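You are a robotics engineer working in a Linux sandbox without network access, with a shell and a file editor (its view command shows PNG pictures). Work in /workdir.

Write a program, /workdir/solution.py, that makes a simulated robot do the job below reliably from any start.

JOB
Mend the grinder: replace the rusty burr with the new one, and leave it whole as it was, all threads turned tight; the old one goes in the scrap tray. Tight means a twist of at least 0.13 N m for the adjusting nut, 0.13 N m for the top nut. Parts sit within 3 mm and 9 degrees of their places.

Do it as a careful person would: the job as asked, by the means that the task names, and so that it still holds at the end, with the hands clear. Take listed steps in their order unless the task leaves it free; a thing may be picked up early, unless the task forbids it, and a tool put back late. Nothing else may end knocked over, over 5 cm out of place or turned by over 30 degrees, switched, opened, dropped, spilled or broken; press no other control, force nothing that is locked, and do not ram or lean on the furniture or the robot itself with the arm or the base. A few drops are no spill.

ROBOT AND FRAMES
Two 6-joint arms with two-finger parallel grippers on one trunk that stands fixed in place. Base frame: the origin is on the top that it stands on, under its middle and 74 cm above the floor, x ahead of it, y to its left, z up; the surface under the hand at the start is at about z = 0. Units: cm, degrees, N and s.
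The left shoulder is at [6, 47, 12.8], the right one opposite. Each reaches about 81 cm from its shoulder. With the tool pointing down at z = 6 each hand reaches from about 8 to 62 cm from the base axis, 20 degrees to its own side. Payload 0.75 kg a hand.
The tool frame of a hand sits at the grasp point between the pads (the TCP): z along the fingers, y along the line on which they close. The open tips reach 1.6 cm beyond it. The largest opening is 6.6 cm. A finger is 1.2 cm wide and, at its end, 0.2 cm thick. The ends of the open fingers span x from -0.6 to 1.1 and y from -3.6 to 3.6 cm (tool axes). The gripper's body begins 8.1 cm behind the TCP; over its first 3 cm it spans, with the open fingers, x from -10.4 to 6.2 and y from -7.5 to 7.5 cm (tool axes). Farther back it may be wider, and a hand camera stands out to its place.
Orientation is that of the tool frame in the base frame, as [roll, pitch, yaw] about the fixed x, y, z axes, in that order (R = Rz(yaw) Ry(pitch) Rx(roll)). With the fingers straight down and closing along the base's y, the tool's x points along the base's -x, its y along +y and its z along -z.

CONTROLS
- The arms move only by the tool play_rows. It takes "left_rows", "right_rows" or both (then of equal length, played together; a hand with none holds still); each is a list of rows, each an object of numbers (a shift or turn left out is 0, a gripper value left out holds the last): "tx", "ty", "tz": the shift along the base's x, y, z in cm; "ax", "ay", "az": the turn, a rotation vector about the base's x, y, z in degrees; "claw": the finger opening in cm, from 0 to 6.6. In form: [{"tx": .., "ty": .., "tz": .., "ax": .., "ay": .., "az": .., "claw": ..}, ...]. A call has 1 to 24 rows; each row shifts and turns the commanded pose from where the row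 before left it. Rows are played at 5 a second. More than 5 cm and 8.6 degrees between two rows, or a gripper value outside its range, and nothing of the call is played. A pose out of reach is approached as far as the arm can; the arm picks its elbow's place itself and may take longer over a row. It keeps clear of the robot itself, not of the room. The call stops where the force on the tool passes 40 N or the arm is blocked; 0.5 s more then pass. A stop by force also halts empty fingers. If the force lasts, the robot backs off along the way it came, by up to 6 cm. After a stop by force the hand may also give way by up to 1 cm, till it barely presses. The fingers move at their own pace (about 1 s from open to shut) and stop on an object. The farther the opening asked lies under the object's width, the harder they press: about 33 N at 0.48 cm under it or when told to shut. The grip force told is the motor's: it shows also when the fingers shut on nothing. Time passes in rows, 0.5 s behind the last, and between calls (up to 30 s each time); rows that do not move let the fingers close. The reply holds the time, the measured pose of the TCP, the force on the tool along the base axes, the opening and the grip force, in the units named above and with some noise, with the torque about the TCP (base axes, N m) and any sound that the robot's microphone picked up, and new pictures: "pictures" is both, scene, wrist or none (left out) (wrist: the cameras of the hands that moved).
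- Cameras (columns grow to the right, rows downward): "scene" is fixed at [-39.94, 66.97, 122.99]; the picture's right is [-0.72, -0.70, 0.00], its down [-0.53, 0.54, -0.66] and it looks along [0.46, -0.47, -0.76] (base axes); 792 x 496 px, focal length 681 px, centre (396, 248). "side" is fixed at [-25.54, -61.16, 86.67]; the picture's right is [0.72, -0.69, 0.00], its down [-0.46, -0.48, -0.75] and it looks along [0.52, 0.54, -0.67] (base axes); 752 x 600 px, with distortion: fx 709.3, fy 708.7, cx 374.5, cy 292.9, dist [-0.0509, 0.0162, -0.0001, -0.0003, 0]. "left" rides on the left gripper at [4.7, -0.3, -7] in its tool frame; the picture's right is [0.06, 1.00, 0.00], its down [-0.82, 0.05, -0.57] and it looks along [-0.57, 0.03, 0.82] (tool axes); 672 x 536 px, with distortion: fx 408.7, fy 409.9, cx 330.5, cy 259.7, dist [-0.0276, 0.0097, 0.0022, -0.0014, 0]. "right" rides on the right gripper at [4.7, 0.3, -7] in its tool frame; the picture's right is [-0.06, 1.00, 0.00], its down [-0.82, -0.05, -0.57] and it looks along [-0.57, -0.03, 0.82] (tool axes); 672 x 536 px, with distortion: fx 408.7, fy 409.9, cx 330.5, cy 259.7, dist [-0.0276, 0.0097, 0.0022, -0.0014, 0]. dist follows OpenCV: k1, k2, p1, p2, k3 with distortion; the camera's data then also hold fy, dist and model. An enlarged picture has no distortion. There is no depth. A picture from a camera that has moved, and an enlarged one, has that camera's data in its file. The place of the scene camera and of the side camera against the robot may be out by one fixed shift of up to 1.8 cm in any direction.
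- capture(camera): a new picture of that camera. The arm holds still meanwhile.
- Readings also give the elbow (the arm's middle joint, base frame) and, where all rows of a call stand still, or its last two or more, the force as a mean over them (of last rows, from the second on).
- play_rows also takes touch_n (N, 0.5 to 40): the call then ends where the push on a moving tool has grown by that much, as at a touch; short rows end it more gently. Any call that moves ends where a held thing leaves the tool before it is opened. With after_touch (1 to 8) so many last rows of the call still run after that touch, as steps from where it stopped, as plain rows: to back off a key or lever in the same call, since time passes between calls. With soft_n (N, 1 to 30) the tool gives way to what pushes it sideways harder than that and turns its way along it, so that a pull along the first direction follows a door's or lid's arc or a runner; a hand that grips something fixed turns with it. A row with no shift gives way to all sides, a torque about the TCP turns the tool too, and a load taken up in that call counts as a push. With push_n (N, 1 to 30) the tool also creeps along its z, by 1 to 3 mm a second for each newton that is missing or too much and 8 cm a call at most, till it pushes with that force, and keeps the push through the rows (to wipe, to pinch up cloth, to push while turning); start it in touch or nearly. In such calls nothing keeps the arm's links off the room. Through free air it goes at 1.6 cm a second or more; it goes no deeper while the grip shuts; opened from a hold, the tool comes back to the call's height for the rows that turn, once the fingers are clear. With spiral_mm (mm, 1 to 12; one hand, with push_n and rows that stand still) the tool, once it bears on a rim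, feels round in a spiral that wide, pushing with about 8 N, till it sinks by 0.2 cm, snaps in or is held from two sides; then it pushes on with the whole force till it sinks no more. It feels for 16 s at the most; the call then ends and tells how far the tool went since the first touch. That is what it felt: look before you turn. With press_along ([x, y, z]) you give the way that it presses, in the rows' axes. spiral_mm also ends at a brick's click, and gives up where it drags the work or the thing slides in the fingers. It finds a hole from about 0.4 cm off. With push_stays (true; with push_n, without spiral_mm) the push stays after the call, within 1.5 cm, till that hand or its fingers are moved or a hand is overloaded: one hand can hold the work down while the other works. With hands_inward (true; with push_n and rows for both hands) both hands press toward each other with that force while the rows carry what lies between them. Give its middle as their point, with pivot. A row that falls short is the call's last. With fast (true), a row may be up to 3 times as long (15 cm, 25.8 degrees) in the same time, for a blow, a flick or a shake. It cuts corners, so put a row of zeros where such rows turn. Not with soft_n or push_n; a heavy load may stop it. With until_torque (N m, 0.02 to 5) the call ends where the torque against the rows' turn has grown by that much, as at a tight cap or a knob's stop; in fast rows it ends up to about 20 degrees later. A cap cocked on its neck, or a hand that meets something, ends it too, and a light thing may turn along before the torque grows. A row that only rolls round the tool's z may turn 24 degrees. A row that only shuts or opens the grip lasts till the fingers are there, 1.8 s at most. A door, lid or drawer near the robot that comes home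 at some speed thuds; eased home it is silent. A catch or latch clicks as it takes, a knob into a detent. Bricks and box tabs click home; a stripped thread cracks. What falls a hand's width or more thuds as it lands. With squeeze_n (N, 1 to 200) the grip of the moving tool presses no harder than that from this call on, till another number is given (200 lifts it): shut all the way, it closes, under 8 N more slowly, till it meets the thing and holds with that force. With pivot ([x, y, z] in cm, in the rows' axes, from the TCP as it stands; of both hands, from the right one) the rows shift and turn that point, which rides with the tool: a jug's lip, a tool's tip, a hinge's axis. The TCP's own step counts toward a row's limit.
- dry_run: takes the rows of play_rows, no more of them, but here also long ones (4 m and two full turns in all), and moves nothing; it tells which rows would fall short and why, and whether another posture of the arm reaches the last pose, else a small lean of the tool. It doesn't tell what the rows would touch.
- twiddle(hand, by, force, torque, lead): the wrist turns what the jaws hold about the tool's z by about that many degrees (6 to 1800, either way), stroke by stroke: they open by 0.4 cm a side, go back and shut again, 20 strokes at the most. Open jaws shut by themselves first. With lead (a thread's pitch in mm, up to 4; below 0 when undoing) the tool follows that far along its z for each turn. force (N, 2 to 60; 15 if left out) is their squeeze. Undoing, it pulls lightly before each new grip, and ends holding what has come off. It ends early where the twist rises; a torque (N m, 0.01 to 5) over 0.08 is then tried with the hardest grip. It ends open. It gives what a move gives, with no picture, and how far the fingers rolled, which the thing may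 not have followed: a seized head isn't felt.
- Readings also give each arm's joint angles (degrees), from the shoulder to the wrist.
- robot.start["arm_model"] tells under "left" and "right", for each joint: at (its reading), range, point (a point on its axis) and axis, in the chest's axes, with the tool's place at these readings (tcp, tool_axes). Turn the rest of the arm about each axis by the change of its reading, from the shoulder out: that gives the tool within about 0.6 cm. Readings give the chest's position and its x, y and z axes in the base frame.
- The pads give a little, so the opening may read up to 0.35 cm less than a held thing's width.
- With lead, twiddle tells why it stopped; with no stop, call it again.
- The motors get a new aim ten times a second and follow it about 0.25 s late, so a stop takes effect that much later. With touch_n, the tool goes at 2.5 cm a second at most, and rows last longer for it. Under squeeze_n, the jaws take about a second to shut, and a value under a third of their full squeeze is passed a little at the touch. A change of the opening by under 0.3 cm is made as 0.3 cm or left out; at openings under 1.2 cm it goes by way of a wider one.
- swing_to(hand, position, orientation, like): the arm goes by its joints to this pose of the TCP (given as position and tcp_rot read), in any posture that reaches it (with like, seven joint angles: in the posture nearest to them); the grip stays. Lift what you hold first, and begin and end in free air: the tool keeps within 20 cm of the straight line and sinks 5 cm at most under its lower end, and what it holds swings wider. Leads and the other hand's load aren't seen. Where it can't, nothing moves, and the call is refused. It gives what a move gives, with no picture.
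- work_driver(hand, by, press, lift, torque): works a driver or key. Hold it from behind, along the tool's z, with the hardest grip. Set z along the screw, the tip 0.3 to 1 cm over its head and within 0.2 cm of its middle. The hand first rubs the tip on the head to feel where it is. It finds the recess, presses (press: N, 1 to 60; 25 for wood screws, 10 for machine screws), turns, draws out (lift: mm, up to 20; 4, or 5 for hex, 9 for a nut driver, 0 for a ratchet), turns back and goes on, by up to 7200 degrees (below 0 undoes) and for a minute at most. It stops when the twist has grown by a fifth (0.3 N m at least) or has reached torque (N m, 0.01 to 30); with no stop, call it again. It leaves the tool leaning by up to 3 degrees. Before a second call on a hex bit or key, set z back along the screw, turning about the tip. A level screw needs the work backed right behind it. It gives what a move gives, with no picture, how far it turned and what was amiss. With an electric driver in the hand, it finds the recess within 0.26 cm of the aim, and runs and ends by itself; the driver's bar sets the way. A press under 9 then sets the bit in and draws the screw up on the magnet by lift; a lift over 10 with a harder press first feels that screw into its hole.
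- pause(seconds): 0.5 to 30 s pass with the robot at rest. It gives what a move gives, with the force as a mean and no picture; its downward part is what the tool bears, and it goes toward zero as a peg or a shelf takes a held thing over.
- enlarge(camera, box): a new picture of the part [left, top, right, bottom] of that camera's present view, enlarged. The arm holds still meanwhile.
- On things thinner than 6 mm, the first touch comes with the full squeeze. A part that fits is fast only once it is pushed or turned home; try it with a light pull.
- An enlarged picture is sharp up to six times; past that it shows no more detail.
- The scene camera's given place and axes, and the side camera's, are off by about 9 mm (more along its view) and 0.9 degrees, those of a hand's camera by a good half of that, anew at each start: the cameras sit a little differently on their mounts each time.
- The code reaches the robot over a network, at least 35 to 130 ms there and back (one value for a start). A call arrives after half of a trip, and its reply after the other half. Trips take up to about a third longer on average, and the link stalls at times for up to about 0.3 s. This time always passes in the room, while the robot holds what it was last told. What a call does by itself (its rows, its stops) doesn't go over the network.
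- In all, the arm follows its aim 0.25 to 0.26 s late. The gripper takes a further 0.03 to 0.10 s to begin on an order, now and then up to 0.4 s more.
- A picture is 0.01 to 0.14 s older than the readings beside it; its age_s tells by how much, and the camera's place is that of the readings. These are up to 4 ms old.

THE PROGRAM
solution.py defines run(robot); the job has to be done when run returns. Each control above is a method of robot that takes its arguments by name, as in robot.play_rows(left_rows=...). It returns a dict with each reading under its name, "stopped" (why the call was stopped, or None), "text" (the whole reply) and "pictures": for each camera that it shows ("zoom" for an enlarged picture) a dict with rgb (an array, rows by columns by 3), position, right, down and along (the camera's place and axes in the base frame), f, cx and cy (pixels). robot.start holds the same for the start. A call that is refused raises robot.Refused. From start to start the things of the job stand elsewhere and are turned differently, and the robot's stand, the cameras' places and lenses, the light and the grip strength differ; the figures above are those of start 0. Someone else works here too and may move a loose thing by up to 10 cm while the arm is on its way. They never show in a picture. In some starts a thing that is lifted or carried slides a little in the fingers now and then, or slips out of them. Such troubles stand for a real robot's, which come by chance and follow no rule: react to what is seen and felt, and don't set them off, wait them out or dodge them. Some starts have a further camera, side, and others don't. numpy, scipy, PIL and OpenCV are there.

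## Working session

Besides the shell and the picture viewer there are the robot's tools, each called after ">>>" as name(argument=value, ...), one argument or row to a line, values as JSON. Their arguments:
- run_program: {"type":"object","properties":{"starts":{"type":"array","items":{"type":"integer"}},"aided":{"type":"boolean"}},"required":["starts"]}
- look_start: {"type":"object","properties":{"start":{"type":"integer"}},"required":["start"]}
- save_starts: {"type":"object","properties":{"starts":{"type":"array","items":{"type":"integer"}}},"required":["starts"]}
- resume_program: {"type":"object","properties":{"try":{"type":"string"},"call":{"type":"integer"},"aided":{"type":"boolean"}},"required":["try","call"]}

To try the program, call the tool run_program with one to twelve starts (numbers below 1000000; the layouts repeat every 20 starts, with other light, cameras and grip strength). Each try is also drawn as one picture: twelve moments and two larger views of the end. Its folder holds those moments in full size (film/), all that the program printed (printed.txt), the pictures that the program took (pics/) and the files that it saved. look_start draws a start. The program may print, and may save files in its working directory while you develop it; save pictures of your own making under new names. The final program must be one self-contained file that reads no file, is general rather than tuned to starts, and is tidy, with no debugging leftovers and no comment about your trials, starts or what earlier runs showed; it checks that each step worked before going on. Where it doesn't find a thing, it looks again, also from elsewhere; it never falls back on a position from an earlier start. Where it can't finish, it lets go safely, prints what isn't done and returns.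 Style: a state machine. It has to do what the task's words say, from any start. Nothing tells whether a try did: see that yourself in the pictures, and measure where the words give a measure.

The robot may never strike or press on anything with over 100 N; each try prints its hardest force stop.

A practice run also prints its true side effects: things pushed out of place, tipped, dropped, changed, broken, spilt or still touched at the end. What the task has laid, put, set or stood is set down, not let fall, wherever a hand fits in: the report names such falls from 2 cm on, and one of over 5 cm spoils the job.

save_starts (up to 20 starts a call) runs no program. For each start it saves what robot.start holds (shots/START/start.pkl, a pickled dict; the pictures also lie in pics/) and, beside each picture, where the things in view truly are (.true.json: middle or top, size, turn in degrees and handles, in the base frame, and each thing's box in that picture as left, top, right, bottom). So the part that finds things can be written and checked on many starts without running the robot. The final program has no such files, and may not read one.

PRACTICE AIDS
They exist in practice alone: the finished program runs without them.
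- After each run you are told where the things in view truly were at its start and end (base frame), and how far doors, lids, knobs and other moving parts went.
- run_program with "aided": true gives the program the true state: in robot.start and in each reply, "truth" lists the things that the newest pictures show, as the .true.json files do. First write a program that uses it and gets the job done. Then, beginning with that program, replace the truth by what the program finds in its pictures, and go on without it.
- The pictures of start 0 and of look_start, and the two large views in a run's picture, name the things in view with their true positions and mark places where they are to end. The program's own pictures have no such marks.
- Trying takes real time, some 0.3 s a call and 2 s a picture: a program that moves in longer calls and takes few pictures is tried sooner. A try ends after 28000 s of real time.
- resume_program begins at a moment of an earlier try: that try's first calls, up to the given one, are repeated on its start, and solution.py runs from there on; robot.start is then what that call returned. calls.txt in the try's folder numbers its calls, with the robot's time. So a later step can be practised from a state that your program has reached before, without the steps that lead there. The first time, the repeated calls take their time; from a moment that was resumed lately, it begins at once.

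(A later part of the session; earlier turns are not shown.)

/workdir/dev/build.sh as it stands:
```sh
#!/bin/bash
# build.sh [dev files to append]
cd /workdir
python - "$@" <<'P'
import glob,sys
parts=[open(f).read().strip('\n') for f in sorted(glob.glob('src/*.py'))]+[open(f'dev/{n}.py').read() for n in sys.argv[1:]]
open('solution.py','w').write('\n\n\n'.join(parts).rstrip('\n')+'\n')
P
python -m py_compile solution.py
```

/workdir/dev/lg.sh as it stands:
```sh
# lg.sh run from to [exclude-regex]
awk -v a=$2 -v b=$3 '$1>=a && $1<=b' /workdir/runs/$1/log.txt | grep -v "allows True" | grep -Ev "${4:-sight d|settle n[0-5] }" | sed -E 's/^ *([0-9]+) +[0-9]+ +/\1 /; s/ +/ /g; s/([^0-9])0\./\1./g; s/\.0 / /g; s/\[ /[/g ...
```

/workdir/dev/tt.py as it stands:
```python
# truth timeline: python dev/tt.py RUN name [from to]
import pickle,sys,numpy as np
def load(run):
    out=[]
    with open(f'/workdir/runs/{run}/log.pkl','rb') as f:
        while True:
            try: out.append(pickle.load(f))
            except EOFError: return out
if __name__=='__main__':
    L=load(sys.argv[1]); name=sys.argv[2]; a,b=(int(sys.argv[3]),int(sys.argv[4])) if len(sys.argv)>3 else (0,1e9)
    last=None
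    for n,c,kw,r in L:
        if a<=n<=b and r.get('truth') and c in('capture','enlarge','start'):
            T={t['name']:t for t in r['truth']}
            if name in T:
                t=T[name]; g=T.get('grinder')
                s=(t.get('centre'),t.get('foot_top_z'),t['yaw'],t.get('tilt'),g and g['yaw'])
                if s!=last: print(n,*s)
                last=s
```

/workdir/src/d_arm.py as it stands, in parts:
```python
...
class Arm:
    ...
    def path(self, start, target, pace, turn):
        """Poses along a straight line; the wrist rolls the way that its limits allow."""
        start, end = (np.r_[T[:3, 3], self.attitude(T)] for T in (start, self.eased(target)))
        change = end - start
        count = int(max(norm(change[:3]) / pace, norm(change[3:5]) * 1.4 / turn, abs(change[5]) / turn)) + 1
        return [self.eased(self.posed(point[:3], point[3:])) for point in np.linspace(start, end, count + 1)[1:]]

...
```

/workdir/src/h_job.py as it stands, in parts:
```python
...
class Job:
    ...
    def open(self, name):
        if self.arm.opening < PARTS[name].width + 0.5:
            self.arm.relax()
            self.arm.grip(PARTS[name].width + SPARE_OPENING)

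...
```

>>> run_program(
  starts=[301,307,308,310,313,314],
  aided=true,
)

```text
start 301: the program ran to its end; ended at 536 s after 467 calls; force stops 0; side effects: none; picture: runs/028_start301/film.png
truly, at the start (base frame, cm): grinder middle [29.5, 10.5, 9.3], turned -43.0 degrees; burr middle [33.4, -6.4, 1.8], turned -171.0 degrees; hopper cover middle [29.7, 10.7, 12.2], turned -43.0 degrees; locking collar middle [29.7, 10.7, 15.5], turned -43.0 degrees; grinder crank middle [32.8, 7.8, 17.9], turned -43.0 degrees; adjusting nut middle [29.7, 10.7, 14.6], turned -43.0 degrees; top nut middle [29.7, 10.7, 18.4], turned -43.0 degrees; boxmill scrap top [35.0, -20.0, 0.4], turned -90.0 degrees; scrap tray middle [35.0, -20.0, 1.1], turned -90.0 degrees; leaflet middle [55.3, 27.4, 13.3], turned -100.0 degrees
truly, at the end (base frame, cm): grinder middle [29.5, 10.5, 9.3], turned -43.0 degrees; burr middle [33.4, -6.4, 1.8], turned -171.0 degrees; hopper cover middle [29.7, 10.7, 12.2], turned -43.0 degrees; locking collar middle [29.7, 10.7, 15.5], turned -47.0 degrees; grinder crank middle [32.8, 7.9, 17.9], turned -42.0 degrees; adjusting nut middle [29.7, 10.7, 14.6], turned -43.0 degrees; top nut middle [29.7, 10.7, 18.4], turned -79.0 degrees; boxmill scrap top [35.0, -20.0, 0.4], turned -90.0 degrees; scrap tray middle [35.0, -20.0, 1.1], turned -90.0 degrees; leaflet middle [55.3, 27.4, 13.3], turned -100.0 degrees
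end 0.6456736111307937
The grinder is whole with its new burr, both nuts are tight, and the rusty burr is in the tray.

start 307: the program ran to its end; ended at 543 s after 497 calls; force stops 0; side effects: none; picture: runs/028_start307/film.png
truly, at the start (base frame, cm): grinder middle [16.4, 1.1, 9.3], turned -131.0 degrees; burr middle [17.0, -19.6, 1.8], turned 140.0 degrees; hopper cover middle [16.7, 0.9, 12.2], turned -131.0 degrees; locking collar middle [16.7, 0.9, 15.5], turned -131.0 degrees; grinder crank middle [13.9, -2.3, 17.9], turned -131.0 degrees; adjusting nut middle [16.7, 0.9, 14.6], turned -131.0 degrees; top nut middle [16.7, 0.9, 18.4], turned -131.0 degrees; boxmill scrap top [30.0, -20.0, 0.4], turned -90.0 degrees; scrap tray middle [30.0, -20.0, 1.1], turned -90.0 degrees; leaflet middle [47.4, 27.9, 13.3], turned -97.0 degrees
truly, at the end (base frame, cm): grinder middle [16.5, 1.1, 9.3], turned -131.0 degrees; burr middle [17.0, -19.6, 1.8], turned 140.0 degrees; hopper cover middle [16.7, 0.9, 12.2], turned -131.0 degrees; locking collar middle [16.7, 0.9, 15.5], turned -135.0 degrees; grinder crank middle [13.9, -2.3, 17.9], turned -130.0 degrees; adjusting nut middle [16.7, 0.9, 14.5], turned -132.0 degrees; top nut middle [16.7, 0.9, 18.4], turned -162.0 degrees; boxmill scrap top [30.0, -20.0, 0.4], turned -90.0 degrees; leaflet middle [47.4, 27.9, 13.3], turned -97.0 degrees; scrap tray middle [30.0, -20.0, 1.1], turned -90.0 degrees
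Trouble: the left arm did not get through (stopped in row 4 (left hand): the torque grew by the amount asked; the commanded pose is now the measured one).
end 0.23610927190417594
The grinder is whole with its new burr, both nuts are tight, and the rusty burr is in the tray.

start 308: the program ran to its end; ended at 545 s after 488 calls; force stops 0; side effects: none; picture: runs/028_start308/film.png
truly, at the start (base frame, cm): grinder middle [34.2, -3.6, 9.3], turned -94.0 degrees; burr middle [24.2, -15.9, 1.8], turned 143.0 degrees; hopper cover middle [34.5, -3.6, 12.2], turned -94.0 degrees; locking collar middle [34.5, -3.6, 15.5], turned -94.0 degrees; grinder crank middle [34.2, -7.8, 17.9], turned -94.0 degrees; adjusting nut middle [34.5, -3.6, 14.6], turned -94.0 degrees; top nut middle [34.5, -3.6, 18.4], turned -94.0 degrees; boxmill scrap top [35.0, -20.0, 0.4], turned -90.0 degrees; scrap tray middle [35.0, -20.0, 1.1], turned -90.0 degrees
truly, at the end (base frame, cm): grinder middle [34.2, -3.5, 9.3], turned -94.0 degrees; burr middle [24.2, -15.9, 1.8], turned 143.0 degrees; hopper cover middle [34.5, -3.6, 12.2], turned -94.0 degrees; locking collar middle [34.5, -3.5, 15.5], turned -98.0 degrees; grinder crank middle [34.2, -7.8, 17.9], turned -94.0 degrees; adjusting nut middle [34.5, -3.6, 14.5], turned -95.0 degrees; top nut middle [34.5, -3.6, 18.4], turned -106.0 degrees; boxmill scrap top [35.0, -20.0, 0.4], turned -90.0 degrees; scrap tray middle [35.0, -20.0, 1.1], turned -90.0 degrees; leaflet middle [56.6, 40.6, 13.3], turned -81.0 degrees
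end -0.21353746767164794
The grinder is whole with its new burr, both nuts are tight, and the rusty burr is in the tray.

start 310: the program ran to its end; ended at 638 s after 553 calls; force stops 0; side effects: none; picture: runs/028_start310/film.png
truly, at the start (base frame, cm): grinder middle [30.7, 4.9, 9.3], turned -107.0 degrees; burr middle [21.2, -11.2, 1.8], turned 105.0 degrees; hopper cover middle [31.0, 4.9, 12.2], turned -107.0 degrees; locking collar middle [31.0, 4.9, 15.5], turned -107.0 degrees; grinder crank middle [29.8, 0.8, 17.9], turned -107.0 degrees; adjusting nut middle [31.0, 4.9, 14.6], turned -107.0 degrees; top nut middle [31.0, 4.9, 18.4], turned -107.0 degrees; boxmill scrap top [22.3, -23.0, 0.4], turned 65.0 degrees; scrap tray middle [22.3, -23.0, 1.1], turned 65.0 degrees; leaflet middle [56.5, 29.7, 13.3], turned -85.0 degrees
truly, at the end (base frame, cm): grinder middle [30.5, 4.9, 9.3], turned -107.0 degrees; burr middle [21.2, -11.2, 1.8], turned 105.0 degrees; hopper cover middle [30.7, 4.8, 12.2], turned -107.0 degrees; locking collar middle [30.8, 4.8, 15.5], turned -111.0 degrees; grinder crank middle [29.5, 0.8, 17.9], turned -108.0 degrees; adjusting nut middle [30.7, 4.8, 14.6], turned -108.0 degrees; top nut middle [30.7, 4.8, 18.4], turned -176.0 degrees; boxmill scrap top [22.3, -23.0, 0.4], turned 65.0 degrees; scrap tray middle [22.3, -23.0, 1.1], turned 65.0 degrees; leaflet middle [56.5, 29.7, 13.3], turned -85.0 degrees
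end -1.0580171974644168
The grinder is whole with its new burr, both nuts are tight, and the rusty burr is in the tray.

start 313: the program ran to its end; ended at 500 s after 472 calls; force stops 0; side effects: none; picture: runs/028_start313/film.png
truly, at the start (base frame, cm): grinder middle [13.7, -11.7, 9.3], turned -82.0 degrees; burr middle [39.1, -13.9, 1.8], turned 168.0 degrees; hopper cover middle [14.0, -11.7, 12.2], turned -82.0 degrees; locking collar middle [14.0, -11.7, 15.5], turned -82.0 degrees; grinder crank middle [14.6, -15.9, 17.9], turned -82.0 degrees; adjusting nut middle [14.0, -11.7, 14.6], turned -82.0 degrees; top nut middle [14.0, -11.7, 18.4], turned -82.0 degrees; boxmill scrap top [29.1, -27.0, 0.4], turned -88.0 degrees; scrap tray middle [29.1, -27.0, 1.1], turned -88.0 degrees; leaflet middle [51.7, 21.3, 13.3], turned -78.0 degrees
truly, at the end (base frame, cm): grinder middle [13.7, -11.7, 9.3], turned -82.0 degrees; burr middle [39.1, -13.9, 1.8], turned 168.0 degrees; hopper cover middle [14.0, -11.7, 12.2], turned -82.0 degrees; locking collar middle [14.0, -11.7, 15.5], turned -87.0 degrees; grinder crank middle [14.5, -15.9, 17.9], turned -83.0 degrees; adjusting nut middle [14.0, -11.7, 14.5], turned -83.0 degrees; top nut middle [14.0, -11.7, 18.4], turned -114.0 degrees; boxmill scrap top [29.1, -27.0, 0.4], turned -88.0 degrees; scrap tray middle [29.1, -27.0, 1.1], turned -88.0 degrees; leaflet middle [51.7, 21.3, 13.3], turned -78.0 degrees
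end -1.326636903937014
The grinder is whole with its new burr, both nuts are tight, and the rusty burr is in the tray.

start 314: the program ran to its end; ended at 494 s after 465 calls; force stops 0; side effects: none; picture: runs/028_start314/film.png
truly, at the start (base frame, cm): grinder middle [21.7, 15.0, 9.3], turned -53.0 degrees; burr middle [8.3, -1.8, 1.8], turned 14.0 degrees; hopper cover middle [21.9, 15.2, 12.2], turned -53.0 degrees; locking collar middle [21.9, 15.2, 15.5], turned -53.0 degrees; grinder crank middle [24.5, 11.8, 17.9], turned -53.0 degrees; adjusting nut middle [21.9, 15.2, 14.6], turned -53.0 degrees; top nut middle [21.9, 15.2, 18.4], turned -53.0 degrees; boxmill scrap top [22.4, -4.9, 0.4], turned 117.0 degrees; leaflet middle [52.2, 25.6, 13.3], turned -100.0 degrees
truly, at the end (base frame, cm): grinder middle [21.7, 15.0, 9.3], turned -53.0 degrees; burr middle [8.3, -1.8, 1.8], turned 14.0 degrees; hopper cover middle [21.9, 15.2, 12.2], turned -53.0 degrees; locking collar middle [21.9, 15.2, 15.5], turned -59.0 degrees; grinder crank middle [24.4, 11.8, 17.9], turned -54.0 degrees; adjusting nut middle [21.9, 15.2, 14.5], turned -55.0 degrees; top nut middle [21.9, 15.2, 18.4], turned -91.0 degrees; boxmill scrap top [22.4, -4.9, 0.4], turned 117.0 degrees; leaflet middle [52.2, 25.6, 13.3], turned -100.0 degrees
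end -0.3387199726389257
The grinder is whole with its new burr, both nuts are tight, and the rusty burr is in the tray.
```

```bash
cd /workdir; for r in runs/028_*; do echo $r $(grep -h "crank_turn\|== \(check\|slack\|straig\|screw\)" $r/log.txt | awk '{print $4}'); done; grep -h "tighten True" runs/028_*/log.txt | awk '{s=""; for(i=NF-24;i<=NF;i++) if(i>7) s=s" "$i; print $6, s}' | sed 's/0\././g'
```

```text
runs/028_start301 screw_on check_crank -6.4 slacken -6.4 straighten 2.3 screw_on check_crank 0.7 0.6
runs/028_start307 screw_on screw_on check_crank -7.2 slacken -6.9 straighten 2.6 screw_on check_crank 0.3 0.2
runs/028_start308 screw_on check_crank -7.2 slacken -6.9 straighten 2.0 screw_on check_crank -0.6 -0.2
runs/028_start310 screw_on check_crank -6.9 slacken -6.7 straighten 2.7 screw_on check_crank -1.2 -1.1
runs/028_start313 screw_on check_crank -6.9 slacken -6.8 straighten 2.7 screw_on check_crank -1.3 -1.3
runs/028_start314 screw_on check_crank -6.6 slacken -6.6 straighten 2.9 screw_on check_crank -1.0 -0.3
.01  .02 .03 .03 .04 .05 .06 .07 .10 .09 .14 .14 .13 .12 .16 .18 .12 .13 .23 .17 .16 .15 .24 .21 .21 .20
-.03  .04 .07 .06 .05 .09 .05 .06 .05 .08 .09 .07 .07 .06 .10 .08 .11 .07 .12 .14 .09 .08 .16 .14 .12 .17
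.02  .06 .04 .05 .01 .05 .02 .05 .08 .06 .19 .15 .13 .16 .19 .14 .16 .15 .23 .25 .19 .15 .25 .28 .22 .21
-.01  .04 -.02 .05 .03 .04 .03 .10 .10 .11 .15 .15 .13 .11 .18 .14 .12 .12 .20 .20 .21 .18 .26 .25 .17 .17
.01  .02 .05 .10 .10 .13 .07 .08 .06 .13 .15 .15 .14 .11 .22 .20 .15 .13 .21 .21 .19 .11 .29 .26 .19 .15
.00  -.02 .04 .05 .04 .04 .02 .05 .07 .08 .16 .16 .12 .12 .24 .19 .18 .13 .28 .20 .16 .19
-.00  .13 .10 .07 .07 .09 .14 .10 .11 .07 .12 .14 .11 .05 .22 .15 .13 .11 .21 .15 .12 .11 .25 .22 .16 .14
.01  .03 .06 .07 .03 .03 .05 .06 .10 .12 .16 .17 .10 .10 .17 .20 .16 .16 .26 .22 .17 .15 .28 .27 .21 .21
-.01  -.05 .21 .12 .16 .13 .21 .21 .18 .15
.00  .10 .11 .12 .18 .14 .12 .10 .15 .14 .15 .06 .11 .10 .17 .14 .14 .13 .27 .18 .15 .13 .28 .18 .21 .19
.02  .04 .05 .03 .06 .05 .20 .13 .14 .10 .17 .17 .15 .15 .17 .18 .16 .15 .19 .24 .21 .19 .26 .26 .23 .21
.00  .05 .13 .08 .09 .08 .14 .13 .12 .11 .20 .15 .11 .09 .21 .19 .17 .10 .26 .22 .13 .16 .33 .27 .21 .22
```

```bash
cd /workdir && bash dev/build.sh rec trace && rm -rf dev/src_029 && cp -r src dev/src_029; rm -rf runs/025_*/pics runs/026_*/pics
```

```text
(no output)
```

>>> run_program(
  starts=[300,400,402,406,407,408,409,411,413,415,417,419],
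  aided=true,
)

```text
start 300: the program ran to its end; ended at 1524 s after 1519 calls; force stops 0; side effects: none; picture: runs/029_start300/film.png
truly, at the start (base frame, cm): grinder middle [15.9, 7.7, 9.3], turned -92.0 degrees; burr middle [11.8, -3.3, 1.8], turned 29.0 degrees; hopper cover middle [16.2, 7.6, 12.2], turned -92.0 degrees; locking collar middle [16.2, 7.6, 15.5], turned -92.0 degrees; grinder crank middle [16.0, 3.4, 17.9], turned -92.0 degrees; adjusting nut middle [16.2, 7.6, 14.6], turned -92.0 degrees; top nut middle [16.2, 7.6, 18.4], turned -92.0 degrees; boxmill scrap top [14.9, -13.3, 0.4], turned -94.0 degrees; leaflet middle [35.8, 32.9, 13.3], turned -87.0 degrees
truly, at the end (base frame, cm): grinder middle [15.9, 7.6, 9.3], turned -92.0 degrees; burr middle [16.2, 7.5, 10.0], turned 88.0 degrees; hopper cover middle [16.1, 7.5, 12.2], turned -95.0 degrees; locking collar middle [16.2, 7.6, 15.5], turned -96.0 degrees; grinder crank middle [16.0, 3.3, 17.9], turned -92.0 degrees; adjusting nut middle [16.2, 7.5, 14.6], turned -118.0 degrees; top nut middle [16.2, 7.5, 18.4], turned -81.0 degrees; rusty burr middle [15.0, -13.1, 2.2], turned 31.0 degrees; boxmill scrap top [14.9, -13.3, 0.4], turned -93.0 degrees; leaflet middle [35.8, 32.9, 13.3], turned -87.0 degrees; scrap tray middle [14.9, -13.3, 1.1], turned -93.0 degrees
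Trouble: the left arm did not get through (stopped in row 5 (left hand): the torque grew by the amount asked; the commanded pose is now the measured one).
The grinder is whole with its new burr, both nuts are tight, and the rusty burr is in the tray.

start 400: the program ran to its end; ended at 1446 s after 1425 calls; force stops 0; side effects: none; picture: runs/029_start400/film.png
truly, at the start (base frame, cm): grinder middle [15.9, 7.7, 9.3], turned -92.0 degrees; burr middle [11.8, -3.3, 1.8], turned 29.0 degrees; hopper cover middle [16.2, 7.6, 12.2], turned -92.0 degrees; locking collar middle [16.2, 7.6, 15.5], turned -92.0 degrees; grinder crank middle [16.0, 3.4, 17.9], turned -92.0 degrees; adjusting nut middle [16.2, 7.6, 14.6], turned -92.0 degrees; top nut middle [16.2, 7.6, 18.4], turned -92.0 degrees; boxmill scrap top [14.9, -13.3, 0.4], turned -94.0 degrees; leaflet middle [35.8, 32.9, 13.3], turned -87.0 degrees; scrap tray middle [14.9, -13.3, 1.1], turned -94.0 degrees
truly, at the end (base frame, cm): grinder middle [16.4, 8.1, 9.3], turned -88.0 degrees; burr middle [16.6, 8.1, 10.0], turned 2.0 degrees; hopper cover middle [16.7, 8.2, 12.2], turned -87.0 degrees; locking collar middle [16.7, 8.1, 15.5], turned -94.0 degrees; grinder crank middle [16.8, 3.9, 17.9], turned -89.0 degrees; adjusting nut middle [16.7, 8.1, 14.6], turned -104.0 degrees; top nut middle [16.7, 8.1, 18.4], turned -142.0 degrees; rusty burr middle [14.8, -13.0, 2.2], turned 30.0 degrees; boxmill scrap top [14.9, -13.3, 0.4], turned -94.0 degrees; leaflet middle [35.8, 32.9, 13.3], turned -87.0 degrees; scrap tray middle [14.9, -13.3, 1.1], turned -94.0 degrees
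The grinder is whole with its new burr, both nuts are tight, and the rusty burr is in the tray.

start 402: the program ran to its end; ended at 1368 s after 1419 calls; force stops 0; side effects: none; picture: runs/029_start402/film.png
truly, at the start (base frame, cm): grinder middle [30.6, 10.3, 9.3], turned -103.0 degrees; burr middle [20.3, -1.6, 1.8], turned -170.0 degrees; hopper cover middle [30.9, 10.2, 12.2], turned -103.0 degrees; locking collar middle [30.9, 10.2, 15.5], turned -103.0 degrees; grinder crank middle [30.0, 6.1, 17.9], turned -103.0 degrees; adjusting nut middle [30.9, 10.2, 14.6], turned -103.0 degrees; top nut middle [30.9, 10.2, 18.4], turned -103.0 degrees; boxmill scrap top [33.5, -12.2, 0.4], turned -135.0 degrees; leaflet middle [58.4, 19.9, 13.3], turned -96.0 degrees
truly, at the end (base frame, cm): grinder middle [30.0, 10.1, 9.3], turned -108.0 degrees; burr middle [30.3, 9.9, 10.0], turned 162.0 degrees; hopper cover middle [30.2, 10.0, 12.2], turned -109.0 degrees; locking collar middle [30.3, 10.0, 15.5], turned -113.0 degrees; grinder crank middle [28.9, 6.0, 17.9], turned -109.0 degrees; adjusting nut middle [30.3, 10.0, 14.6], turned -91.0 degrees; top nut middle [30.3, 10.0, 18.4], turned -129.0 degrees; rusty burr middle [33.6, -12.2, 2.2], turned -151.0 degrees; boxmill scrap top [33.5, -12.2, 0.4], turned -135.0 degrees; scrap tray middle [33.5, -12.2, 1.1], turned -135.0 degrees
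The grinder is whole with its new burr, both nuts are tight, and the rusty burr is in the tray.

start 406: the program ran to its end; ended at 1772 s after 1737 calls; force stops 0; side effects: none; picture: runs/029_start406/film.png
truly, at the start (base frame, cm): grinder middle [26.0, 5.3, 9.3], turned -78.0 degrees; burr middle [19.4, -29.6, 1.8], turned 109.0 degrees; hopper cover middle [26.3, 5.4, 12.2], turned -78.0 degrees; locking collar middle [26.3, 5.4, 15.5], turned -78.0 degrees; grinder crank middle [27.2, 1.2, 17.9], turned -78.0 degrees; adjusting nut middle [26.3, 5.4, 14.6], turned -78.0 degrees; top nut middle [26.3, 5.4, 18.4], turned -78.0 degrees; boxmill scrap top [31.4, -12.1, 0.4], turned -166.0 degrees; scrap tray middle [31.4, -12.1, 1.1], turned -166.0 degrees; leaflet middle [54.7, 21.2, 13.3], turned -86.0 degrees
truly, at the end (base frame, cm): grinder middle [26.2, 5.4, 9.3], turned -77.0 degrees; burr middle [26.5, 5.5, 10.0], turned -77.0 degrees; hopper cover middle [26.4, 5.5, 12.2], turned -74.0 degrees; locking collar middle [26.4, 5.5, 15.5], turned -86.0 degrees; grinder crank middle [27.3, 1.4, 17.9], turned -78.0 degrees; adjusting nut middle [26.4, 5.5, 14.6], turned -72.0 degrees; top nut middle [26.4, 5.5, 18.4], turned -113.0 degrees; rusty burr middle [31.9, -11.9, 2.2], turned -119.0 degrees; boxmill scrap top [31.4, -12.1, 0.4], turned -166.0 degrees; leaflet middle [54.7, 21.2, 13.3], turned -86.0 degrees; scrap tray middle [31.4, -12.1, 1.1], turned -166.0 degrees
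Trouble: the adjusting nut is not held as it should be.
Trouble: the left arm did not get through (stopped in row 4 (left hand): the torque grew by the amount asked; the commanded pose is now the measured one).
Trouble: the crank is not where it was.
The grinder is whole with its new burr, both nuts are tight, and the rusty burr is in the tray.

start 407: the program ran to its end; ended at 1466 s after 1481 calls; force stops 0; side effects: none; picture: runs/029_start407/film.png
truly, at the start (base frame, cm): grinder middle [16.4, 1.1, 9.3], turned -131.0 degrees; burr middle [17.1, -19.6, 1.8], turned 140.0 degrees; hopper cover middle [16.7, 0.9, 12.2], turned -131.0 degrees; locking collar middle [16.7, 0.9, 15.5], turned -131.0 degrees; grinder crank middle [13.9, -2.3, 17.9], turned -131.0 degrees; adjusting nut middle [16.7, 0.9, 14.6], turned -131.0 degrees; top nut middle [16.7, 0.9, 18.4], turned -131.0 degrees; boxmill scrap top [30.0, -20.0, 0.4], turned -90.0 degrees; scrap tray middle [30.0, -20.0, 1.1], turned -90.0 degrees; leaflet middle [47.4, 27.9, 13.3], turned -97.0 degrees
truly, at the end (base frame, cm): grinder middle [16.0, 1.1, 9.3], turned -134.0 degrees; burr middle [16.2, 0.9, 10.0], turned 136.0 degrees; hopper cover middle [16.1, 0.9, 12.2], turned -135.0 degrees; locking collar middle [16.2, 0.9, 15.5], turned -140.0 degrees; grinder crank middle [13.2, -2.0, 17.9], turned -136.0 degrees; adjusting nut middle [16.2, 0.9, 14.6], turned -132.0 degrees; top nut middle [16.2, 0.9, 18.4], turned -142.0 degrees; rusty burr middle [30.7, -19.7, 2.2], turned -90.0 degrees; boxmill scrap top [30.0, -20.0, 0.4], turned -90.0 degrees; leaflet middle [47.4, 27.9, 13.3], turned -97.0 degrees; scrap tray middle [30.0, -20.0, 1.1], turned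 -90.0 degrees
Trouble: the left arm did not get through (stopped in row 5 (left hand): the held thing left the tool; the commanded pose is now the measured one).
The grinder is whole with its new burr, both nuts are tight, and the rusty burr is in the tray.

start 408: the program ran to its end; ended at 1736 s after 1694 calls; force stops 0; side effects: none; picture: runs/029_start408/film.png
truly, at the start (base frame, cm): grinder middle [34.2, -3.6, 9.3], turned -94.0 degrees; burr middle [24.2, -15.9, 1.8], turned 143.0 degrees; hopper cover middle [34.5, -3.6, 12.2], turned -94.0 degrees; locking collar middle [34.5, -3.6, 15.5], turned -94.0 degrees; grinder crank middle [34.2, -7.8, 17.9], turned -94.0 degrees; adjusting nut middle [34.5, -3.6, 14.6], turned -94.0 degrees; top nut middle [34.5, -3.6, 18.4], turned -94.0 degrees; boxmill scrap top [35.0, -20.0, 0.4], turned -90.0 degrees; scrap tray middle [35.0, -20.0, 1.1], turned -90.0 degrees; leaflet middle [56.6, 40.6, 13.3], turned -81.0 degrees
truly, at the end (base frame, cm): grinder middle [34.2, -4.6, 9.3], turned -90.0 degrees; burr middle [34.5, -4.6, 10.0], turned 179.0 degrees; hopper cover middle [34.4, -4.7, 12.2], turned -91.0 degrees; locking collar middle [34.5, -4.5, 15.5], turned -94.0 degrees; grinder crank middle [34.4, -8.8, 17.9], turned -91.0 degrees; adjusting nut middle [34.5, -4.6, 14.6], turned -96.0 degrees; top nut middle [34.5, -4.6, 18.4], turned -142.0 degrees; rusty burr middle [34.9, -20.1, 2.2], turned 118.0 degrees; boxmill scrap top [35.0, -20.0, 0.4], turned -90.0 degrees; leaflet middle [56.6, 40.6, 13.3], turned -81.0 degrees; scrap tray middle [35.0, -20.0, 1.1], turned -90.0 degrees
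Trouble: the right arm did not get through (stopped in row 7 (right hand): the held thing left the tool; the commanded pose is now the measured one).
Trouble: the right arm did not get through (stopped in row 1 (right hand): the held thing left the tool; the commanded pose is now the measured one).
Trouble: the grinder is not where it was.
Trouble: the adjusting nut is not where it was.
Trouble: the right arm did not get through (stopped in row 5 (right hand): the torque grew by the amount asked; the commanded pose is now the measured one).
The grinder is whole with its new burr, both nuts are tight, and the rusty burr is in the tray.

start 409: the program ran to its end; ended at 1482 s after 1398 calls; force stops 0; side effects: none; picture: runs/029_start409/film.png
truly, at the start (base frame, cm): grinder middle [18.9, 16.6, 9.3], turned -135.0 degrees; burr middle [30.0, -8.0, 1.8], turned 172.0 degrees; hopper cover middle [19.1, 16.4, 12.2], turned -135.0 degrees; locking collar middle [19.1, 16.4, 15.5], turned -135.0 degrees; grinder crank middle [16.1, 13.3, 17.9], turned -135.0 degrees; adjusting nut middle [19.1, 16.4, 14.6], turned -135.0 degrees; top nut middle [19.1, 16.4, 18.4], turned -135.0 degrees; boxmill scrap top [25.0, -20.0, 0.4], turned -90.0 degrees; leaflet middle [46.0, 25.9, 13.3], turned -97.0 degrees; scrap tray middle [25.0, -20.0, 1.1], turned -90.0 degrees
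truly, at the end (base frame, cm): grinder middle [18.6, 16.6, 9.3], turned -137.0 degrees; burr middle [18.8, 16.4, 10.0], turned 133.0 degrees; hopper cover middle [18.7, 16.3, 12.2], turned -139.0 degrees; locking collar middle [18.8, 16.4, 15.5], turned -142.0 degrees; grinder crank middle [15.7, 13.5, 17.9], turned -138.0 degrees; adjusting nut middle [18.8, 16.4, 14.5], turned -165.0 degrees; top nut middle [18.8, 16.4, 18.4], turned -155.0 degrees; rusty burr middle [25.2, -20.0, 2.2], turned 150.0 degrees; boxmill scrap top [25.0, -20.0, 0.4], turned -90.0 degrees; leaflet middle [46.0, 25.9, 13.3], turned -97.0 degrees; scrap tray middle [25.0, -20.0, 1.1], turned -90.0 degrees
Trouble: the fingers do not get round the collar.
The grinder is whole with its new burr, both nuts are tight, and the rusty burr is in the tray.

start 411: the program ran to its end; ended at 1585 s after 1491 calls; force stops 0; side effects: none; picture: runs/029_start411/film.png
truly, at the start (base frame, cm): grinder middle [24.7, 8.1, 9.3], turned -119.0 degrees; burr middle [9.6, -7.2, 1.8], turned 134.0 degrees; hopper cover middle [24.9, 8.0, 12.2], turned -119.0 degrees; locking collar middle [24.9, 8.0, 15.5], turned -119.0 degrees; grinder crank middle [22.9, 4.3, 17.9], turned -119.0 degrees; adjusting nut middle [24.9, 8.0, 14.6], turned -119.0 degrees; top nut middle [24.9, 8.0, 18.4], turned -119.0 degrees; boxmill scrap top [30.0, -20.0, 0.4], turned -90.0 degrees; scrap tray middle [30.0, -20.0, 1.1], turned -90.0 degrees
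truly, at the end (base frame, cm): grinder middle [24.7, 8.1, 9.3], turned -124.0 degrees; burr middle [24.9, 8.0, 10.0], turned 145.0 degrees; hopper cover middle [24.8, 8.0, 12.2], turned -125.0 degrees; locking collar middle [24.9, 7.9, 15.5], turned -131.0 degrees; grinder crank middle [22.6, 4.4, 17.9], turned -123.0 degrees; adjusting nut middle [24.9, 8.0, 14.6], turned -132.0 degrees; top nut middle [24.9, 8.0, 18.4], turned -147.0 degrees; rusty burr middle [30.3, -19.9, 2.2], turned -120.0 degrees; boxmill scrap top [30.0, -20.0, 0.4], turned -90.0 degrees; scrap tray middle [30.0, -20.0, 1.1], turned -90.0 degrees; leaflet middle [59.1, 35.5, 13.3], turned -81.0 degrees
The grinder is whole with its new burr, both nuts are tight, and the rusty burr is in the tray.

start 413: the program ran to its end; ended at 1337 s after 1368 calls; force stops 0; side effects: none; picture: runs/029_start413/film.png
truly, at the start (base frame, cm): grinder middle [13.7, -11.7, 9.3], turned -82.0 degrees; burr middle [39.1, -13.9, 1.8], turned 168.0 degrees; hopper cover middle [14.0, -11.7, 12.2], turned -82.0 degrees; locking collar middle [14.0, -11.7, 15.5], turned -82.0 degrees; grinder crank middle [14.6, -15.9, 17.9], turned -82.0 degrees; adjusting nut middle [14.0, -11.7, 14.6], turned -82.0 degrees; top nut middle [14.0, -11.7, 18.4], turned -82.0 degrees; boxmill scrap top [29.1, -27.0, 0.4], turned -88.0 degrees; scrap tray middle [29.1, -27.0, 1.1], turned -88.0 degrees; leaflet middle [51.7, 21.3, 13.3], turned -78.0 degrees
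truly, at the end (base frame, cm): grinder middle [13.7, -11.6, 9.3], turned -82.0 degrees; burr middle [14.0, -11.6, 10.0], turned -173.0 degrees; hopper cover middle [13.9, -11.5, 12.2], turned -84.0 degrees; locking collar middle [14.0, -11.5, 15.5], turned -87.0 degrees; grinder crank middle [14.5, -15.8, 17.9], turned -83.0 degrees; adjusting nut middle [13.9, -11.6, 14.5], turned -147.0 degrees; top nut middle [13.9, -11.6, 18.4], turned -106.0 degrees; rusty burr middle [29.7, -26.9, 2.2], turned -121.0 degrees; boxmill scrap top [29.1, -27.0, 0.4], turned -88.0 degrees; scrap tray middle [29.1, -27.0, 1.1], turned -88.0 degrees; leaflet middle [51.7, 21.3, 13.3], turned -78.0 degrees
Trouble: the right arm did not get through (stopped in row 6 (right hand): the torque grew by the amount asked; the commanded pose is now the measured one).
The grinder is whole with its new burr, both nuts are tight, and the rusty burr is in the tray.

start 415: the program ran to its end; ended at 1440 s after 1437 calls; force stops 0; side effects: none; picture: runs/029_start415/film.png
truly, at the start (base frame, cm): grinder middle [29.6, 12.0, 9.3], turned -141.0 degrees; burr middle [22.2, -15.7, 1.8], turned 41.0 degrees; hopper cover middle [29.8, 11.7, 12.2], turned -141.0 degrees; locking collar middle [29.8, 11.7, 15.5], turned -141.0 degrees; grinder crank middle [26.5, 9.1, 17.9], turned -141.0 degrees; adjusting nut middle [29.8, 11.7, 14.6], turned -141.0 degrees; top nut middle [29.8, 11.7, 18.4], turned -141.0 degrees; boxmill scrap top [36.0, -12.2, 0.4], turned 112.0 degrees; leaflet middle [61.8, 20.2, 13.3], turned -86.0 degrees
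truly, at the end (base frame, cm): grinder middle [29.7, 11.9, 9.3], turned -141.0 degrees; burr middle [29.8, 11.7, 10.0], turned 38.0 degrees; hopper cover middle [29.8, 11.7, 12.2], turned -139.0 degrees; locking collar middle [29.8, 11.7, 15.5], turned -146.0 degrees; grinder crank middle [26.5, 9.1, 17.9], turned -142.0 degrees; adjusting nut middle [29.8, 11.7, 14.6], turned -156.0 degrees; top nut middle [29.8, 11.7, 18.4], turned 166.0 degrees; rusty burr middle [36.0, -12.0, 2.2], turned 150.0 degrees; boxmill scrap top [36.0, -12.2, 0.4], turned 112.0 degrees
The grinder is whole with its new burr, both nuts are tight, and the rusty burr is in the tray.

start 417: the program ran to its end; ended at 1497 s after 1436 calls; force stops 0; side effects: none; picture: runs/029_start417/film.png
truly, at the start (base frame, cm): grinder middle [19.8, 13.0, 9.3], turned -50.0 degrees; burr middle [10.5, -11.7, 1.8], turned 16.0 degrees; hopper cover middle [20.0, 13.2, 12.2], turned -50.0 degrees; locking collar middle [20.0, 13.2, 15.5], turned -50.0 degrees; grinder crank middle [22.7, 9.9, 17.9], turned -50.0 degrees; adjusting nut middle [20.0, 13.2, 14.6], turned -50.0 degrees; top nut middle [20.0, 13.2, 18.4], turned -50.0 degrees; boxmill scrap top [30.0, -20.0, 0.4], turned -90.0 degrees; leaflet middle [57.4, 22.3, 13.3], turned -86.0 degrees; scrap tray middle [30.0, -20.0, 1.1], turned -90.0 degrees
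truly, at the end (base frame, cm): grinder middle [19.8, 13.0, 9.3], turned -50.0 degrees; burr middle [20.0, 13.2, 10.0], turned 39.0 degrees; hopper cover middle [20.1, 13.2, 12.2], turned -51.0 degrees; locking collar middle [20.0, 13.1, 15.5], turned -53.0 degrees; grinder crank middle [22.7, 9.9, 17.9], turned -50.0 degrees; adjusting nut middle [20.0, 13.1, 14.6], turned -83.0 degrees; top nut middle [20.0, 13.1, 18.4], turned -90.0 degrees; rusty burr middle [30.0, -19.7, 2.2], turned -59.0 degrees; boxmill scrap top [30.0, -20.0, 0.4], turned -90.0 degrees; scrap tray middle [30.0, -20.0, 1.1], turned -90.0 degrees; leaflet middle [57.4, 22.3, 13.3], turned -86.0 degrees
Trouble: the left arm did not get through (stopped in row 4 (left hand): the torque grew by the amount asked; the commanded pose is now the measured one).
The grinder is whole with its new burr, both nuts are tight, and the rusty burr is in the tray.

start 419: the program ran to its end; ended at 1383 s after 1400 calls; force stops 0; side effects: none; picture: runs/029_start419/film.png
truly, at the start (base frame, cm): grinder middle [17.1, 4.7, 9.3], turned -104.0 degrees; burr middle [25.6, -10.4, 1.8], turned 23.0 degrees; hopper cover middle [17.3, 4.6, 12.2], turned -104.0 degrees; locking collar middle [17.3, 4.6, 15.5], turned -104.0 degrees; grinder crank middle [16.3, 0.5, 17.9], turned -104.0 degrees; adjusting nut middle [17.3, 4.6, 14.6], turned -104.0 degrees; top nut middle [17.3, 4.6, 18.4], turned -104.0 degrees; boxmill scrap top [30.0, -20.0, 0.4], turned -90.0 degrees; scrap tray middle [30.0, -20.0, 1.1], turned -90.0 degrees; leaflet middle [52.3, 36.2, 13.3], turned -94.0 degrees
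truly, at the end (base frame, cm): grinder middle [17.5, 5.1, 9.3], turned -100.0 degrees; burr middle [17.7, 5.1, 10.0], turned -11.0 degrees; hopper cover middle [17.8, 5.0, 12.2], turned -99.0 degrees; locking collar middle [17.7, 5.1, 15.5], turned -105.0 degrees; grinder crank middle [17.0, 0.9, 17.9], turned -100.0 degrees; adjusting nut middle [17.7, 5.1, 14.6], turned -105.0 degrees; top nut middle [17.7, 5.1, 18.4], turned -117.0 degrees; rusty burr middle [30.0, -19.9, 2.2], turned -121.0 degrees; boxmill scrap top [30.0, -20.0, 0.4], turned -90.0 degrees; leaflet middle [52.3, 36.2, 13.3], turned -94.0 degrees; scrap tray middle [30.0, -20.0, 1.1], turned -90.0 degrees
The grinder is whole with its new burr, both nuts are tight, and the rusty burr is in the tray.
```

```bash
cd /workdir && cat > dev/t38.py <<'E'
# collar / crank / burr yaw against the grinder by state, and the leaflet
import sys,glob,re,numpy as np
sys.path.insert(0,'/workdir/dev')
from tt import load
w=lambda a,p=360:(a+p/2)%p-p/2
for d in sorted(glob.glob(f'/workdir/runs/{sys.argv[1]}_*')):
    L=load(d.split('/')[-1]); st=[(int(l.split()[0]),' '.join(l.split()[3:])) for l in open(d+'/log.txt') if ' == ' in l]
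    n0=max([n for n,s in st if s=='fit_on collar'] or [0]); out=[]; last=None; leaf=[]
    for n,c,kw,r in L:
        if r.get('truth') and c in('capture','enlarge','start'):
            T={t['name']:t for t in r['truth']}
            if 'leaflet' in T: leaf.append((n,T['leaflet']['centre'],T['leaflet']['yaw']))
            if n>n0 and 'locking collar' in T and 'grinder' in T and T['locking collar']['foot_top_z'][0]<15.3:
                s=[s for k,s in st if k<n][-1]; y=w(T['locking collar']['yaw']-T['grinder']['yaw'],90)
                if (s,y)!=last: out.append(('%s:'%(s[:3]+s.split()[1][:3]) if not last or s!=last[0] else '')+'%d'%y)
                last=(s,y)
    print(d[-3:],' '.join(out),'| leaflet',leaf[0][1:]==leaf[-1][1:],leaf[-1][0],'of',L[-1][0])
E
python dev/t38.py 029
```

```text
300 fitcol:0 piccra:0 fitcra:0 pictop:0 fittop:0 scrtop:0 -2 chetop:-2 slatop:-2 strtop:-2 scrtop:-2 -4 chetop:-4 instop:-4 | leaflet True 1517 of 1519
400 fitcol:0 piccra:0 fitcra:0 pictop:0 fittop:0 scrtop:0 -2 chetop:-2 slatop:-2 strtop:-2 scrtop:-2 -6 chetop:-6 instop:-6 | leaflet True 1423 of 1425
402 fitcol:0 piccra:0 fitcra:0 pictop:0 fittop:0 scrtop:0 -1 -2 -3 chetop:-3 slatop:-3 strtop:-3 scrtop:-3 -5 chetop:-5 instop:-5 | leaflet True 1410 of 1419
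406 fitcol:0 piccra:0 takcol:0 seacol:0 piccra:0 fitcra:0 pictop:0 fittop:0 scrtop:0 -1 -3 -4 chetop:-4 slatop:-4 strtop:-3 scrtop:-3 -5 -6 chetop:-6 slatop:-6 strtop:-5 scrtop:-5 -7 -9 chetop:-9 instop:-9 | leaflet True 1735 of 1737
407 fitcol:-1 piccra:-1 fitcra:-1 pictop:-1 fittop:-1 scrtop:-1 -2 -4 chetop:-4 slatop:-4 strtop:-3 scrtop:-3 -6 chetop:-6 instop:-6 | leaflet True 1479 of 1481
408 fitcol:0 piccra:0 fitcra:0 pictop:0 fittop:0 scrtop:0 1 0 -2 chetop:-2 slatop:-2 strtop:-2 scrtop:-2 -4 chetop:-4 instop:-4 | leaflet True 1692 of 1694
409 fitcol:0 piccra:0 fitcra:0 pictop:0 fittop:0 scrtop:0 -1 -3 chetop:-3 slatop:-3 strtop:-3 scrtop:-3 -5 chetop:-5 instop:-5 | leaflet True 1396 of 1398
411 fitcol:2 piccra:2 fitcra:2 pictop:2 fittop:2 scrtop:2 1 0 -2 chetop:-2 slatop:-2 strtop:-2 scrtop:-2 -6 chetop:-6 slatop:-6 strtop:-6 scrtop:-6 -7 chetop:-7 instop:-7 | leaflet True 1489 of 1491
413 fitcol:0 piccra:0 fitcra:0 pictop:0 fittop:0 scrtop:0 -1 -2 -3 chetop:-3 slatop:-3 strtop:-3 scrtop:-3 -5 chetop:-5 instop:-5 | leaflet True 1366 of 1368
415 fitcol:1 piccra:1 fitcra:1 pictop:1 fittop:1 scrtop:1 0 -3 chetop:-3 slatop:-3 strtop:-2 scrtop:-2 -5 chetop:-5 instop:-5 | leaflet True 1427 of 1437
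417 fitcol:1 piccra:1 fitcra:1 pictop:1 fittop:1 scrtop:1 0 -2 chetop:-2 slatop:-2 strtop:-2 scrtop:-2 -3 chetop:-3 instop:-3 | leaflet True 1434 of 1436
419 fitcol:-1 piccra:-1 fitcra:-1 pictop:-1 fittop:-1 scrtop:-1 -2 -4 chetop:-4 slatop:-4 strtop:-3 scrtop:-3 -5 chetop:-5 instop:-5 | leaflet True 1398 of 1400
```

```bash
cd /workdir && for s in 406 407 408 409; do echo "--- $s"; grep -n "Trouble" runs/029_start$s/log.txt | cut -c1-150; done
```

```text
--- 406
329: 766  818 -- pick_up left Trouble('the adjusting nut is not held as it should be') grinder [ 26.17   5.54 281.81] T[[26.0, 5.3] z0.0 y-78.0 t0] 
394: 912  970 -- screw_on left Trouble('the left arm did not get through (stopped in row 4 (left hand): the torque grew by the amount asked; the comma
453:1106 1144 -- pick_up left Trouble('the crank is not where it was') grinder [ 26.32   5.66 283.28] T[[26.1, 5.5] z0.0 y-77.0 t0] 
--- 407
128: 253  316 -- park left Trouble('the left arm did not get through (stopped in row 5 (left hand): the held thing left the tool; the commanded pose i
--- 408
174: 413  500 -- unscrew right Trouble('the right arm did not get through (stopped in row 7 (right hand): the held thing left the tool; the commanded 
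237: 536  620 -- lift_off right Trouble('the right arm did not get through (stopped in row 1 (right hand): the held thing left the tool; the commanded
253: 568  652 -- lift_off right Trouble('the grinder is not where it was') grinder [ 34.63  -3.76 313.15] T[[33.7, -4.1] z0.0 y-86.0 t0] 
368: 908  958 -- pick_up right Trouble('the adjusting nut is not where it was') grinder [ 34.56  -3.87 275.48] T[[33.7, -4.1] z0.0 y-86.0 t0] 
427:1064 1128 -- screw_on right Trouble('the right arm did not get through (stopped in row 5 (right hand): the torque grew by the amount asked; the co
--- 409
383: 893  980 -- pick_up left Trouble('the fingers do not get round the collar') grinder [ 18.74  16.29 223.04] T[[18.6, 16.6] z0.0 y-137.0 t0] 
```

```bash
cd /workdir && W=190 bash dev/lg.sh 029_start408 395 600 'allows|settle' | head -90
```

```text
397 sight d[.03 -.01 .01 -. -.01 -.02] .96/218 .96/218
397 gauge adj 14.98 T[[34.2, -3.9] z14.9 y24 t0] .81/149 .81/149
403 close w4.00 g33 F[1.2 1.9 .1] roll -160 
408 sight d[.03 -.08 .01 -.01 -.02 .66] .94/220 .94/220
408 gauge adj 15.09 T[[34.1, -3.9] z15.1 y-15 t0] .82/137 .82/137
412 close w4.12 g33 F[4.2 9.1 1.9] roll -160 
413 -- unscrew right Trouble('the right arm did not get through (stopped in row 7 (right hand): the held thing left the tool; the commanded pose is now the measured one)') grinder [34.84 -3.
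413 == recover adj
423 creep to 21.22 [.12 1.68 2.18] Fz 0 -2 -3 -3 -3 -3 3 1 Fxy [1.1 3.5] 
423 -- recover right grinder [34.84 -3.58 270.17] T[[33.7, -4.1] z y-86 t0] 
423 == take_stock adj
427 sight d[.14 -.1 .04 -.01 .09 4.91] .58/221 .93/217
428 sight d[. -.01 -. -.02 .04 .11] .94/217 .94/217
428 gauge adj 15.02 T[[34.0, -4.1] z15 y-34 t0] .94/73 .94/73
428 -- take_stock right grinder [34.78 -3.76 275.35] T[[33.7, -4.1] z y-86 t0] 
428 == unscrew adj
432 sight d[.01 .01 .01 .03 .04 .07] .97/210 .97/210
440 creep to 15.68 [.04 .34 .1] Fz 2 2 3 2 3 2 2 Fxy [5.2 8.] 
441 sight d[.04 -.03 -.04 .06 .04 .06] .96/241 .96/241
441 gauge adj 15.05 T[[34.0, -4.1] z15 y-34 t0] .81/147 .81/147
443 sight d[.02 -.01 -.02 -.02 -.07 .09] .91/234 .91/234
443 gauge adj 15.08 T[[34.0, -4.1] z15 y-34 t0] .80/152 .80/152
445 close w4.03 g33 F[5.4 7.8 2.7] roll -160 
450 sight d[-. -.02 -. -.01 -.03 .01] .89/233 .89/233
450 gauge adj 15.10 T[[34.0, -4.1] z15.1 y-73 t0] .78/150 .78/150
453 close w4.09 g33 F[-3.9 -3.4 .3] roll -160 
457 -- unscrew right grinder [34.73 -3.84 275.58] T[[33.7, -4.1] z y-86 t0] 
457 == lift_off adj
460 sight d[-.04 .05 .03 .06 .09 -.] .93/215 .93/215
468 creep to 15.71 [.05 .39 .24] Fz -0 3 -1 3 2 2 2 Fxy [6.1 7.4] 
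469 sight d[.02 -.02 .01 .05 .04 -.05] .86/236 .86/236
469 gauge adj 15.08 T[[34.0, -4.1] z15.1 y-112 t0] .79/151 .79/151
470 close w4.03 g33 F[1.3 4.4 .7] roll -2 
472 creep to 15.72 [.1 .16 .42] Fz 0 -4 Fxy [-3.2 -3.5] 
473 rise .01 T[[33.7, -4.1] z y-86 t0] T[[34.0, -4.2] z15.7 y-113 t0] .99/191
478 creep to 18.16 [.08 .42 .29] Fz -3 -5 -3 -4 -2 Fxy [-.4 -2.9] 
479 rise -.01 T[[33.7, -4.1] z y-86 t0] T[[34.0, -4.1] z18.1 y-113 t1] .98/187
482 creep to 19.38 [.03 .22 .16] Fz -4 -4 -6 Fxy [-4.6 -6.4] 
483 rise .02 T[[33.7, -4.1] z y-86 t0] T[[34.0, -4.1] z19.4 y-113 t0] .99/186
484 hold d[-.03 .02 -.02 .19 -.03 .11] on [-.06 .02 19.37] y0 t.3 T[[34.0, -4.1] z19.4 y-113 t0] .82/145
484 -- lift_off right grinder [34.73 -3.85 275.55] T[[33.7, -4.1] z y-86 t0] 
484 == park adj
489 hold d[-. . -. .02 .12 .37] on [28.66 2.22 4.89] y-5 t.7 T[[38.6, -32.5] z4.9 y-119 t1] .84/146
496 creep False to -.06 [.06 1.14 .4] Fz 1 1 0 0 1 8 Fxy [-4.5 -1.8] 
501 creep to 2.75 [.06 .34 .56] Fz -4 -3 -3 Fxy [-.3 .3] 
502 spot adj r2 .8517110266159695 roll None [40. -32.02 -.09] y-89 t d[-.02 .05 -.02 1.27] T[[38.9, -32.4] z y-120 t0] .85/146
502 -- park right grinder [34.73 -3.85 275.55] T[[33.7, -4.1] z y-86 t0] 
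502 == lift_off cover
507 sight d[. .01 -.03 -.01 -.01 -.01] .95/268 .95/268
518 creep to 13.69 [.04 .01 .39] Fz 2 3 3 2 2 3 2 0 2 1 Fxy [1.5 2.2] 
519 sight d[-.08 -.03 .03 .04 .01 .01] .90/181 .90/181
519 gauge cover 10.29 T[[34.0, -4.2] z10.3 y-86 t0] .94/194 .94/194
524 close w3.04 g33 F[1.1 1.4 1.] roll -2 
526 creep to 10.63 [.04 .46 .2] Fz -4 -4 Fxy [.8 -.7] 
527 rise -.01 T[[33.7, -4.1] z y-86 t0] T[[34.0, -4.2] z10.6 y-86 t0] .93/134
533 creep to 13.05 [.06 .17 .49] Fz -1 -5 -5 -4 -5 -5 Fxy [-.4 -1.3] 
534 rise  T[[33.7, -4.1] z y-86 t0] T[[34.0, -4.2] z13 y-86 t0] .45/101
536 creep RAISED to 13.30 [.25 2.05 .69] Fz -2 4 Fxy [1.1 2.] 
536 -- lift_off right Trouble('the right arm did not get through (stopped in row 1 (right hand): the held thing left the tool; the commanded pose is now the measured one)') grinder [34.68 -3
536 == recover cover
545 creep to 21.77 [.11 1.11 1.62] Fz -2 -2 -2 -3 -3 -2 -3 Fxy [-4.5 -5.7] 
545 -- recover right grinder [34.68 -3.81 275.5] T[[33.7, -4.1] z y-86 t0] 
545 == take_stock rusty burr
549 sight d[.08 .01 -.07 -.12 -.14 -.14] .94/136 .94/136
550 sight d[-.03 -.02 -.05 -.06 -.06 -.08] .90/140 .90/140
550 gauge cover 10.98 T[[34.0, -4.0] z10.3 y-86 t4] .74/126 .74/126
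550 -- take_stock right grinder [34.7 -3.79 275.36] T[[33.7, -4.1] z y-86 t0] 
550 == lift_off cover
554 sight d[-.24 -.04 -.17 -.04 .35 37.72] .61/256 .67/242
567 creep to 13.93 [.08 .46 1.14] Fz 3 3 2 2 3 3 2 0 1 Fxy [4.4 7.3] 
568 sight d[. -. . -. -. .] .33/162 .33/162
568 gauge cover RAISED 10.98 T[[34.0, -4.0] z10.3 y-86 t4] 
568 -- lift_off right Trouble('the grinder is not where it was') grinder [34.63 -3.76 313.15] T[[33.7, -4.1] z y-86 t0] 
568 == recover cover
580 creep to 21.42 [.4 1.46 .77] Fz -2 -1 -2 -2 -3 -3 -3 -3 -4 4 Fxy [4.7 7.9] 
580 -- recover right grinder [34.63 -3.76 313.15] T[[33.7, -4.1] z y-86 t0] 
580 == take_stock cover
584 sight d[.32 -.08 .14 .04 -.08 -37.46] .30/150 .97/141
585 sight d[-.07 .04 .07 .04 -.01 -.02] .97/139 .97/139
585 gauge cover 11.06 T[[34.0, -4.0] z10.3 y-86 t4] .78/113 .78/113
585 -- take_stock right grinder [34.77 -3.89 275.88] T[[33.7, -4.1] z y-86 t0] 
585 == lift_off cover
589 sight d[-.01 -.13 .1 .19 -.13 -.2] .62/250 .66/248
600 creep to 14.67 [.05 .22 .22] Fz 4 3 2 3 2 2 1 2 1 Fxy [1.3 2.1] 
```

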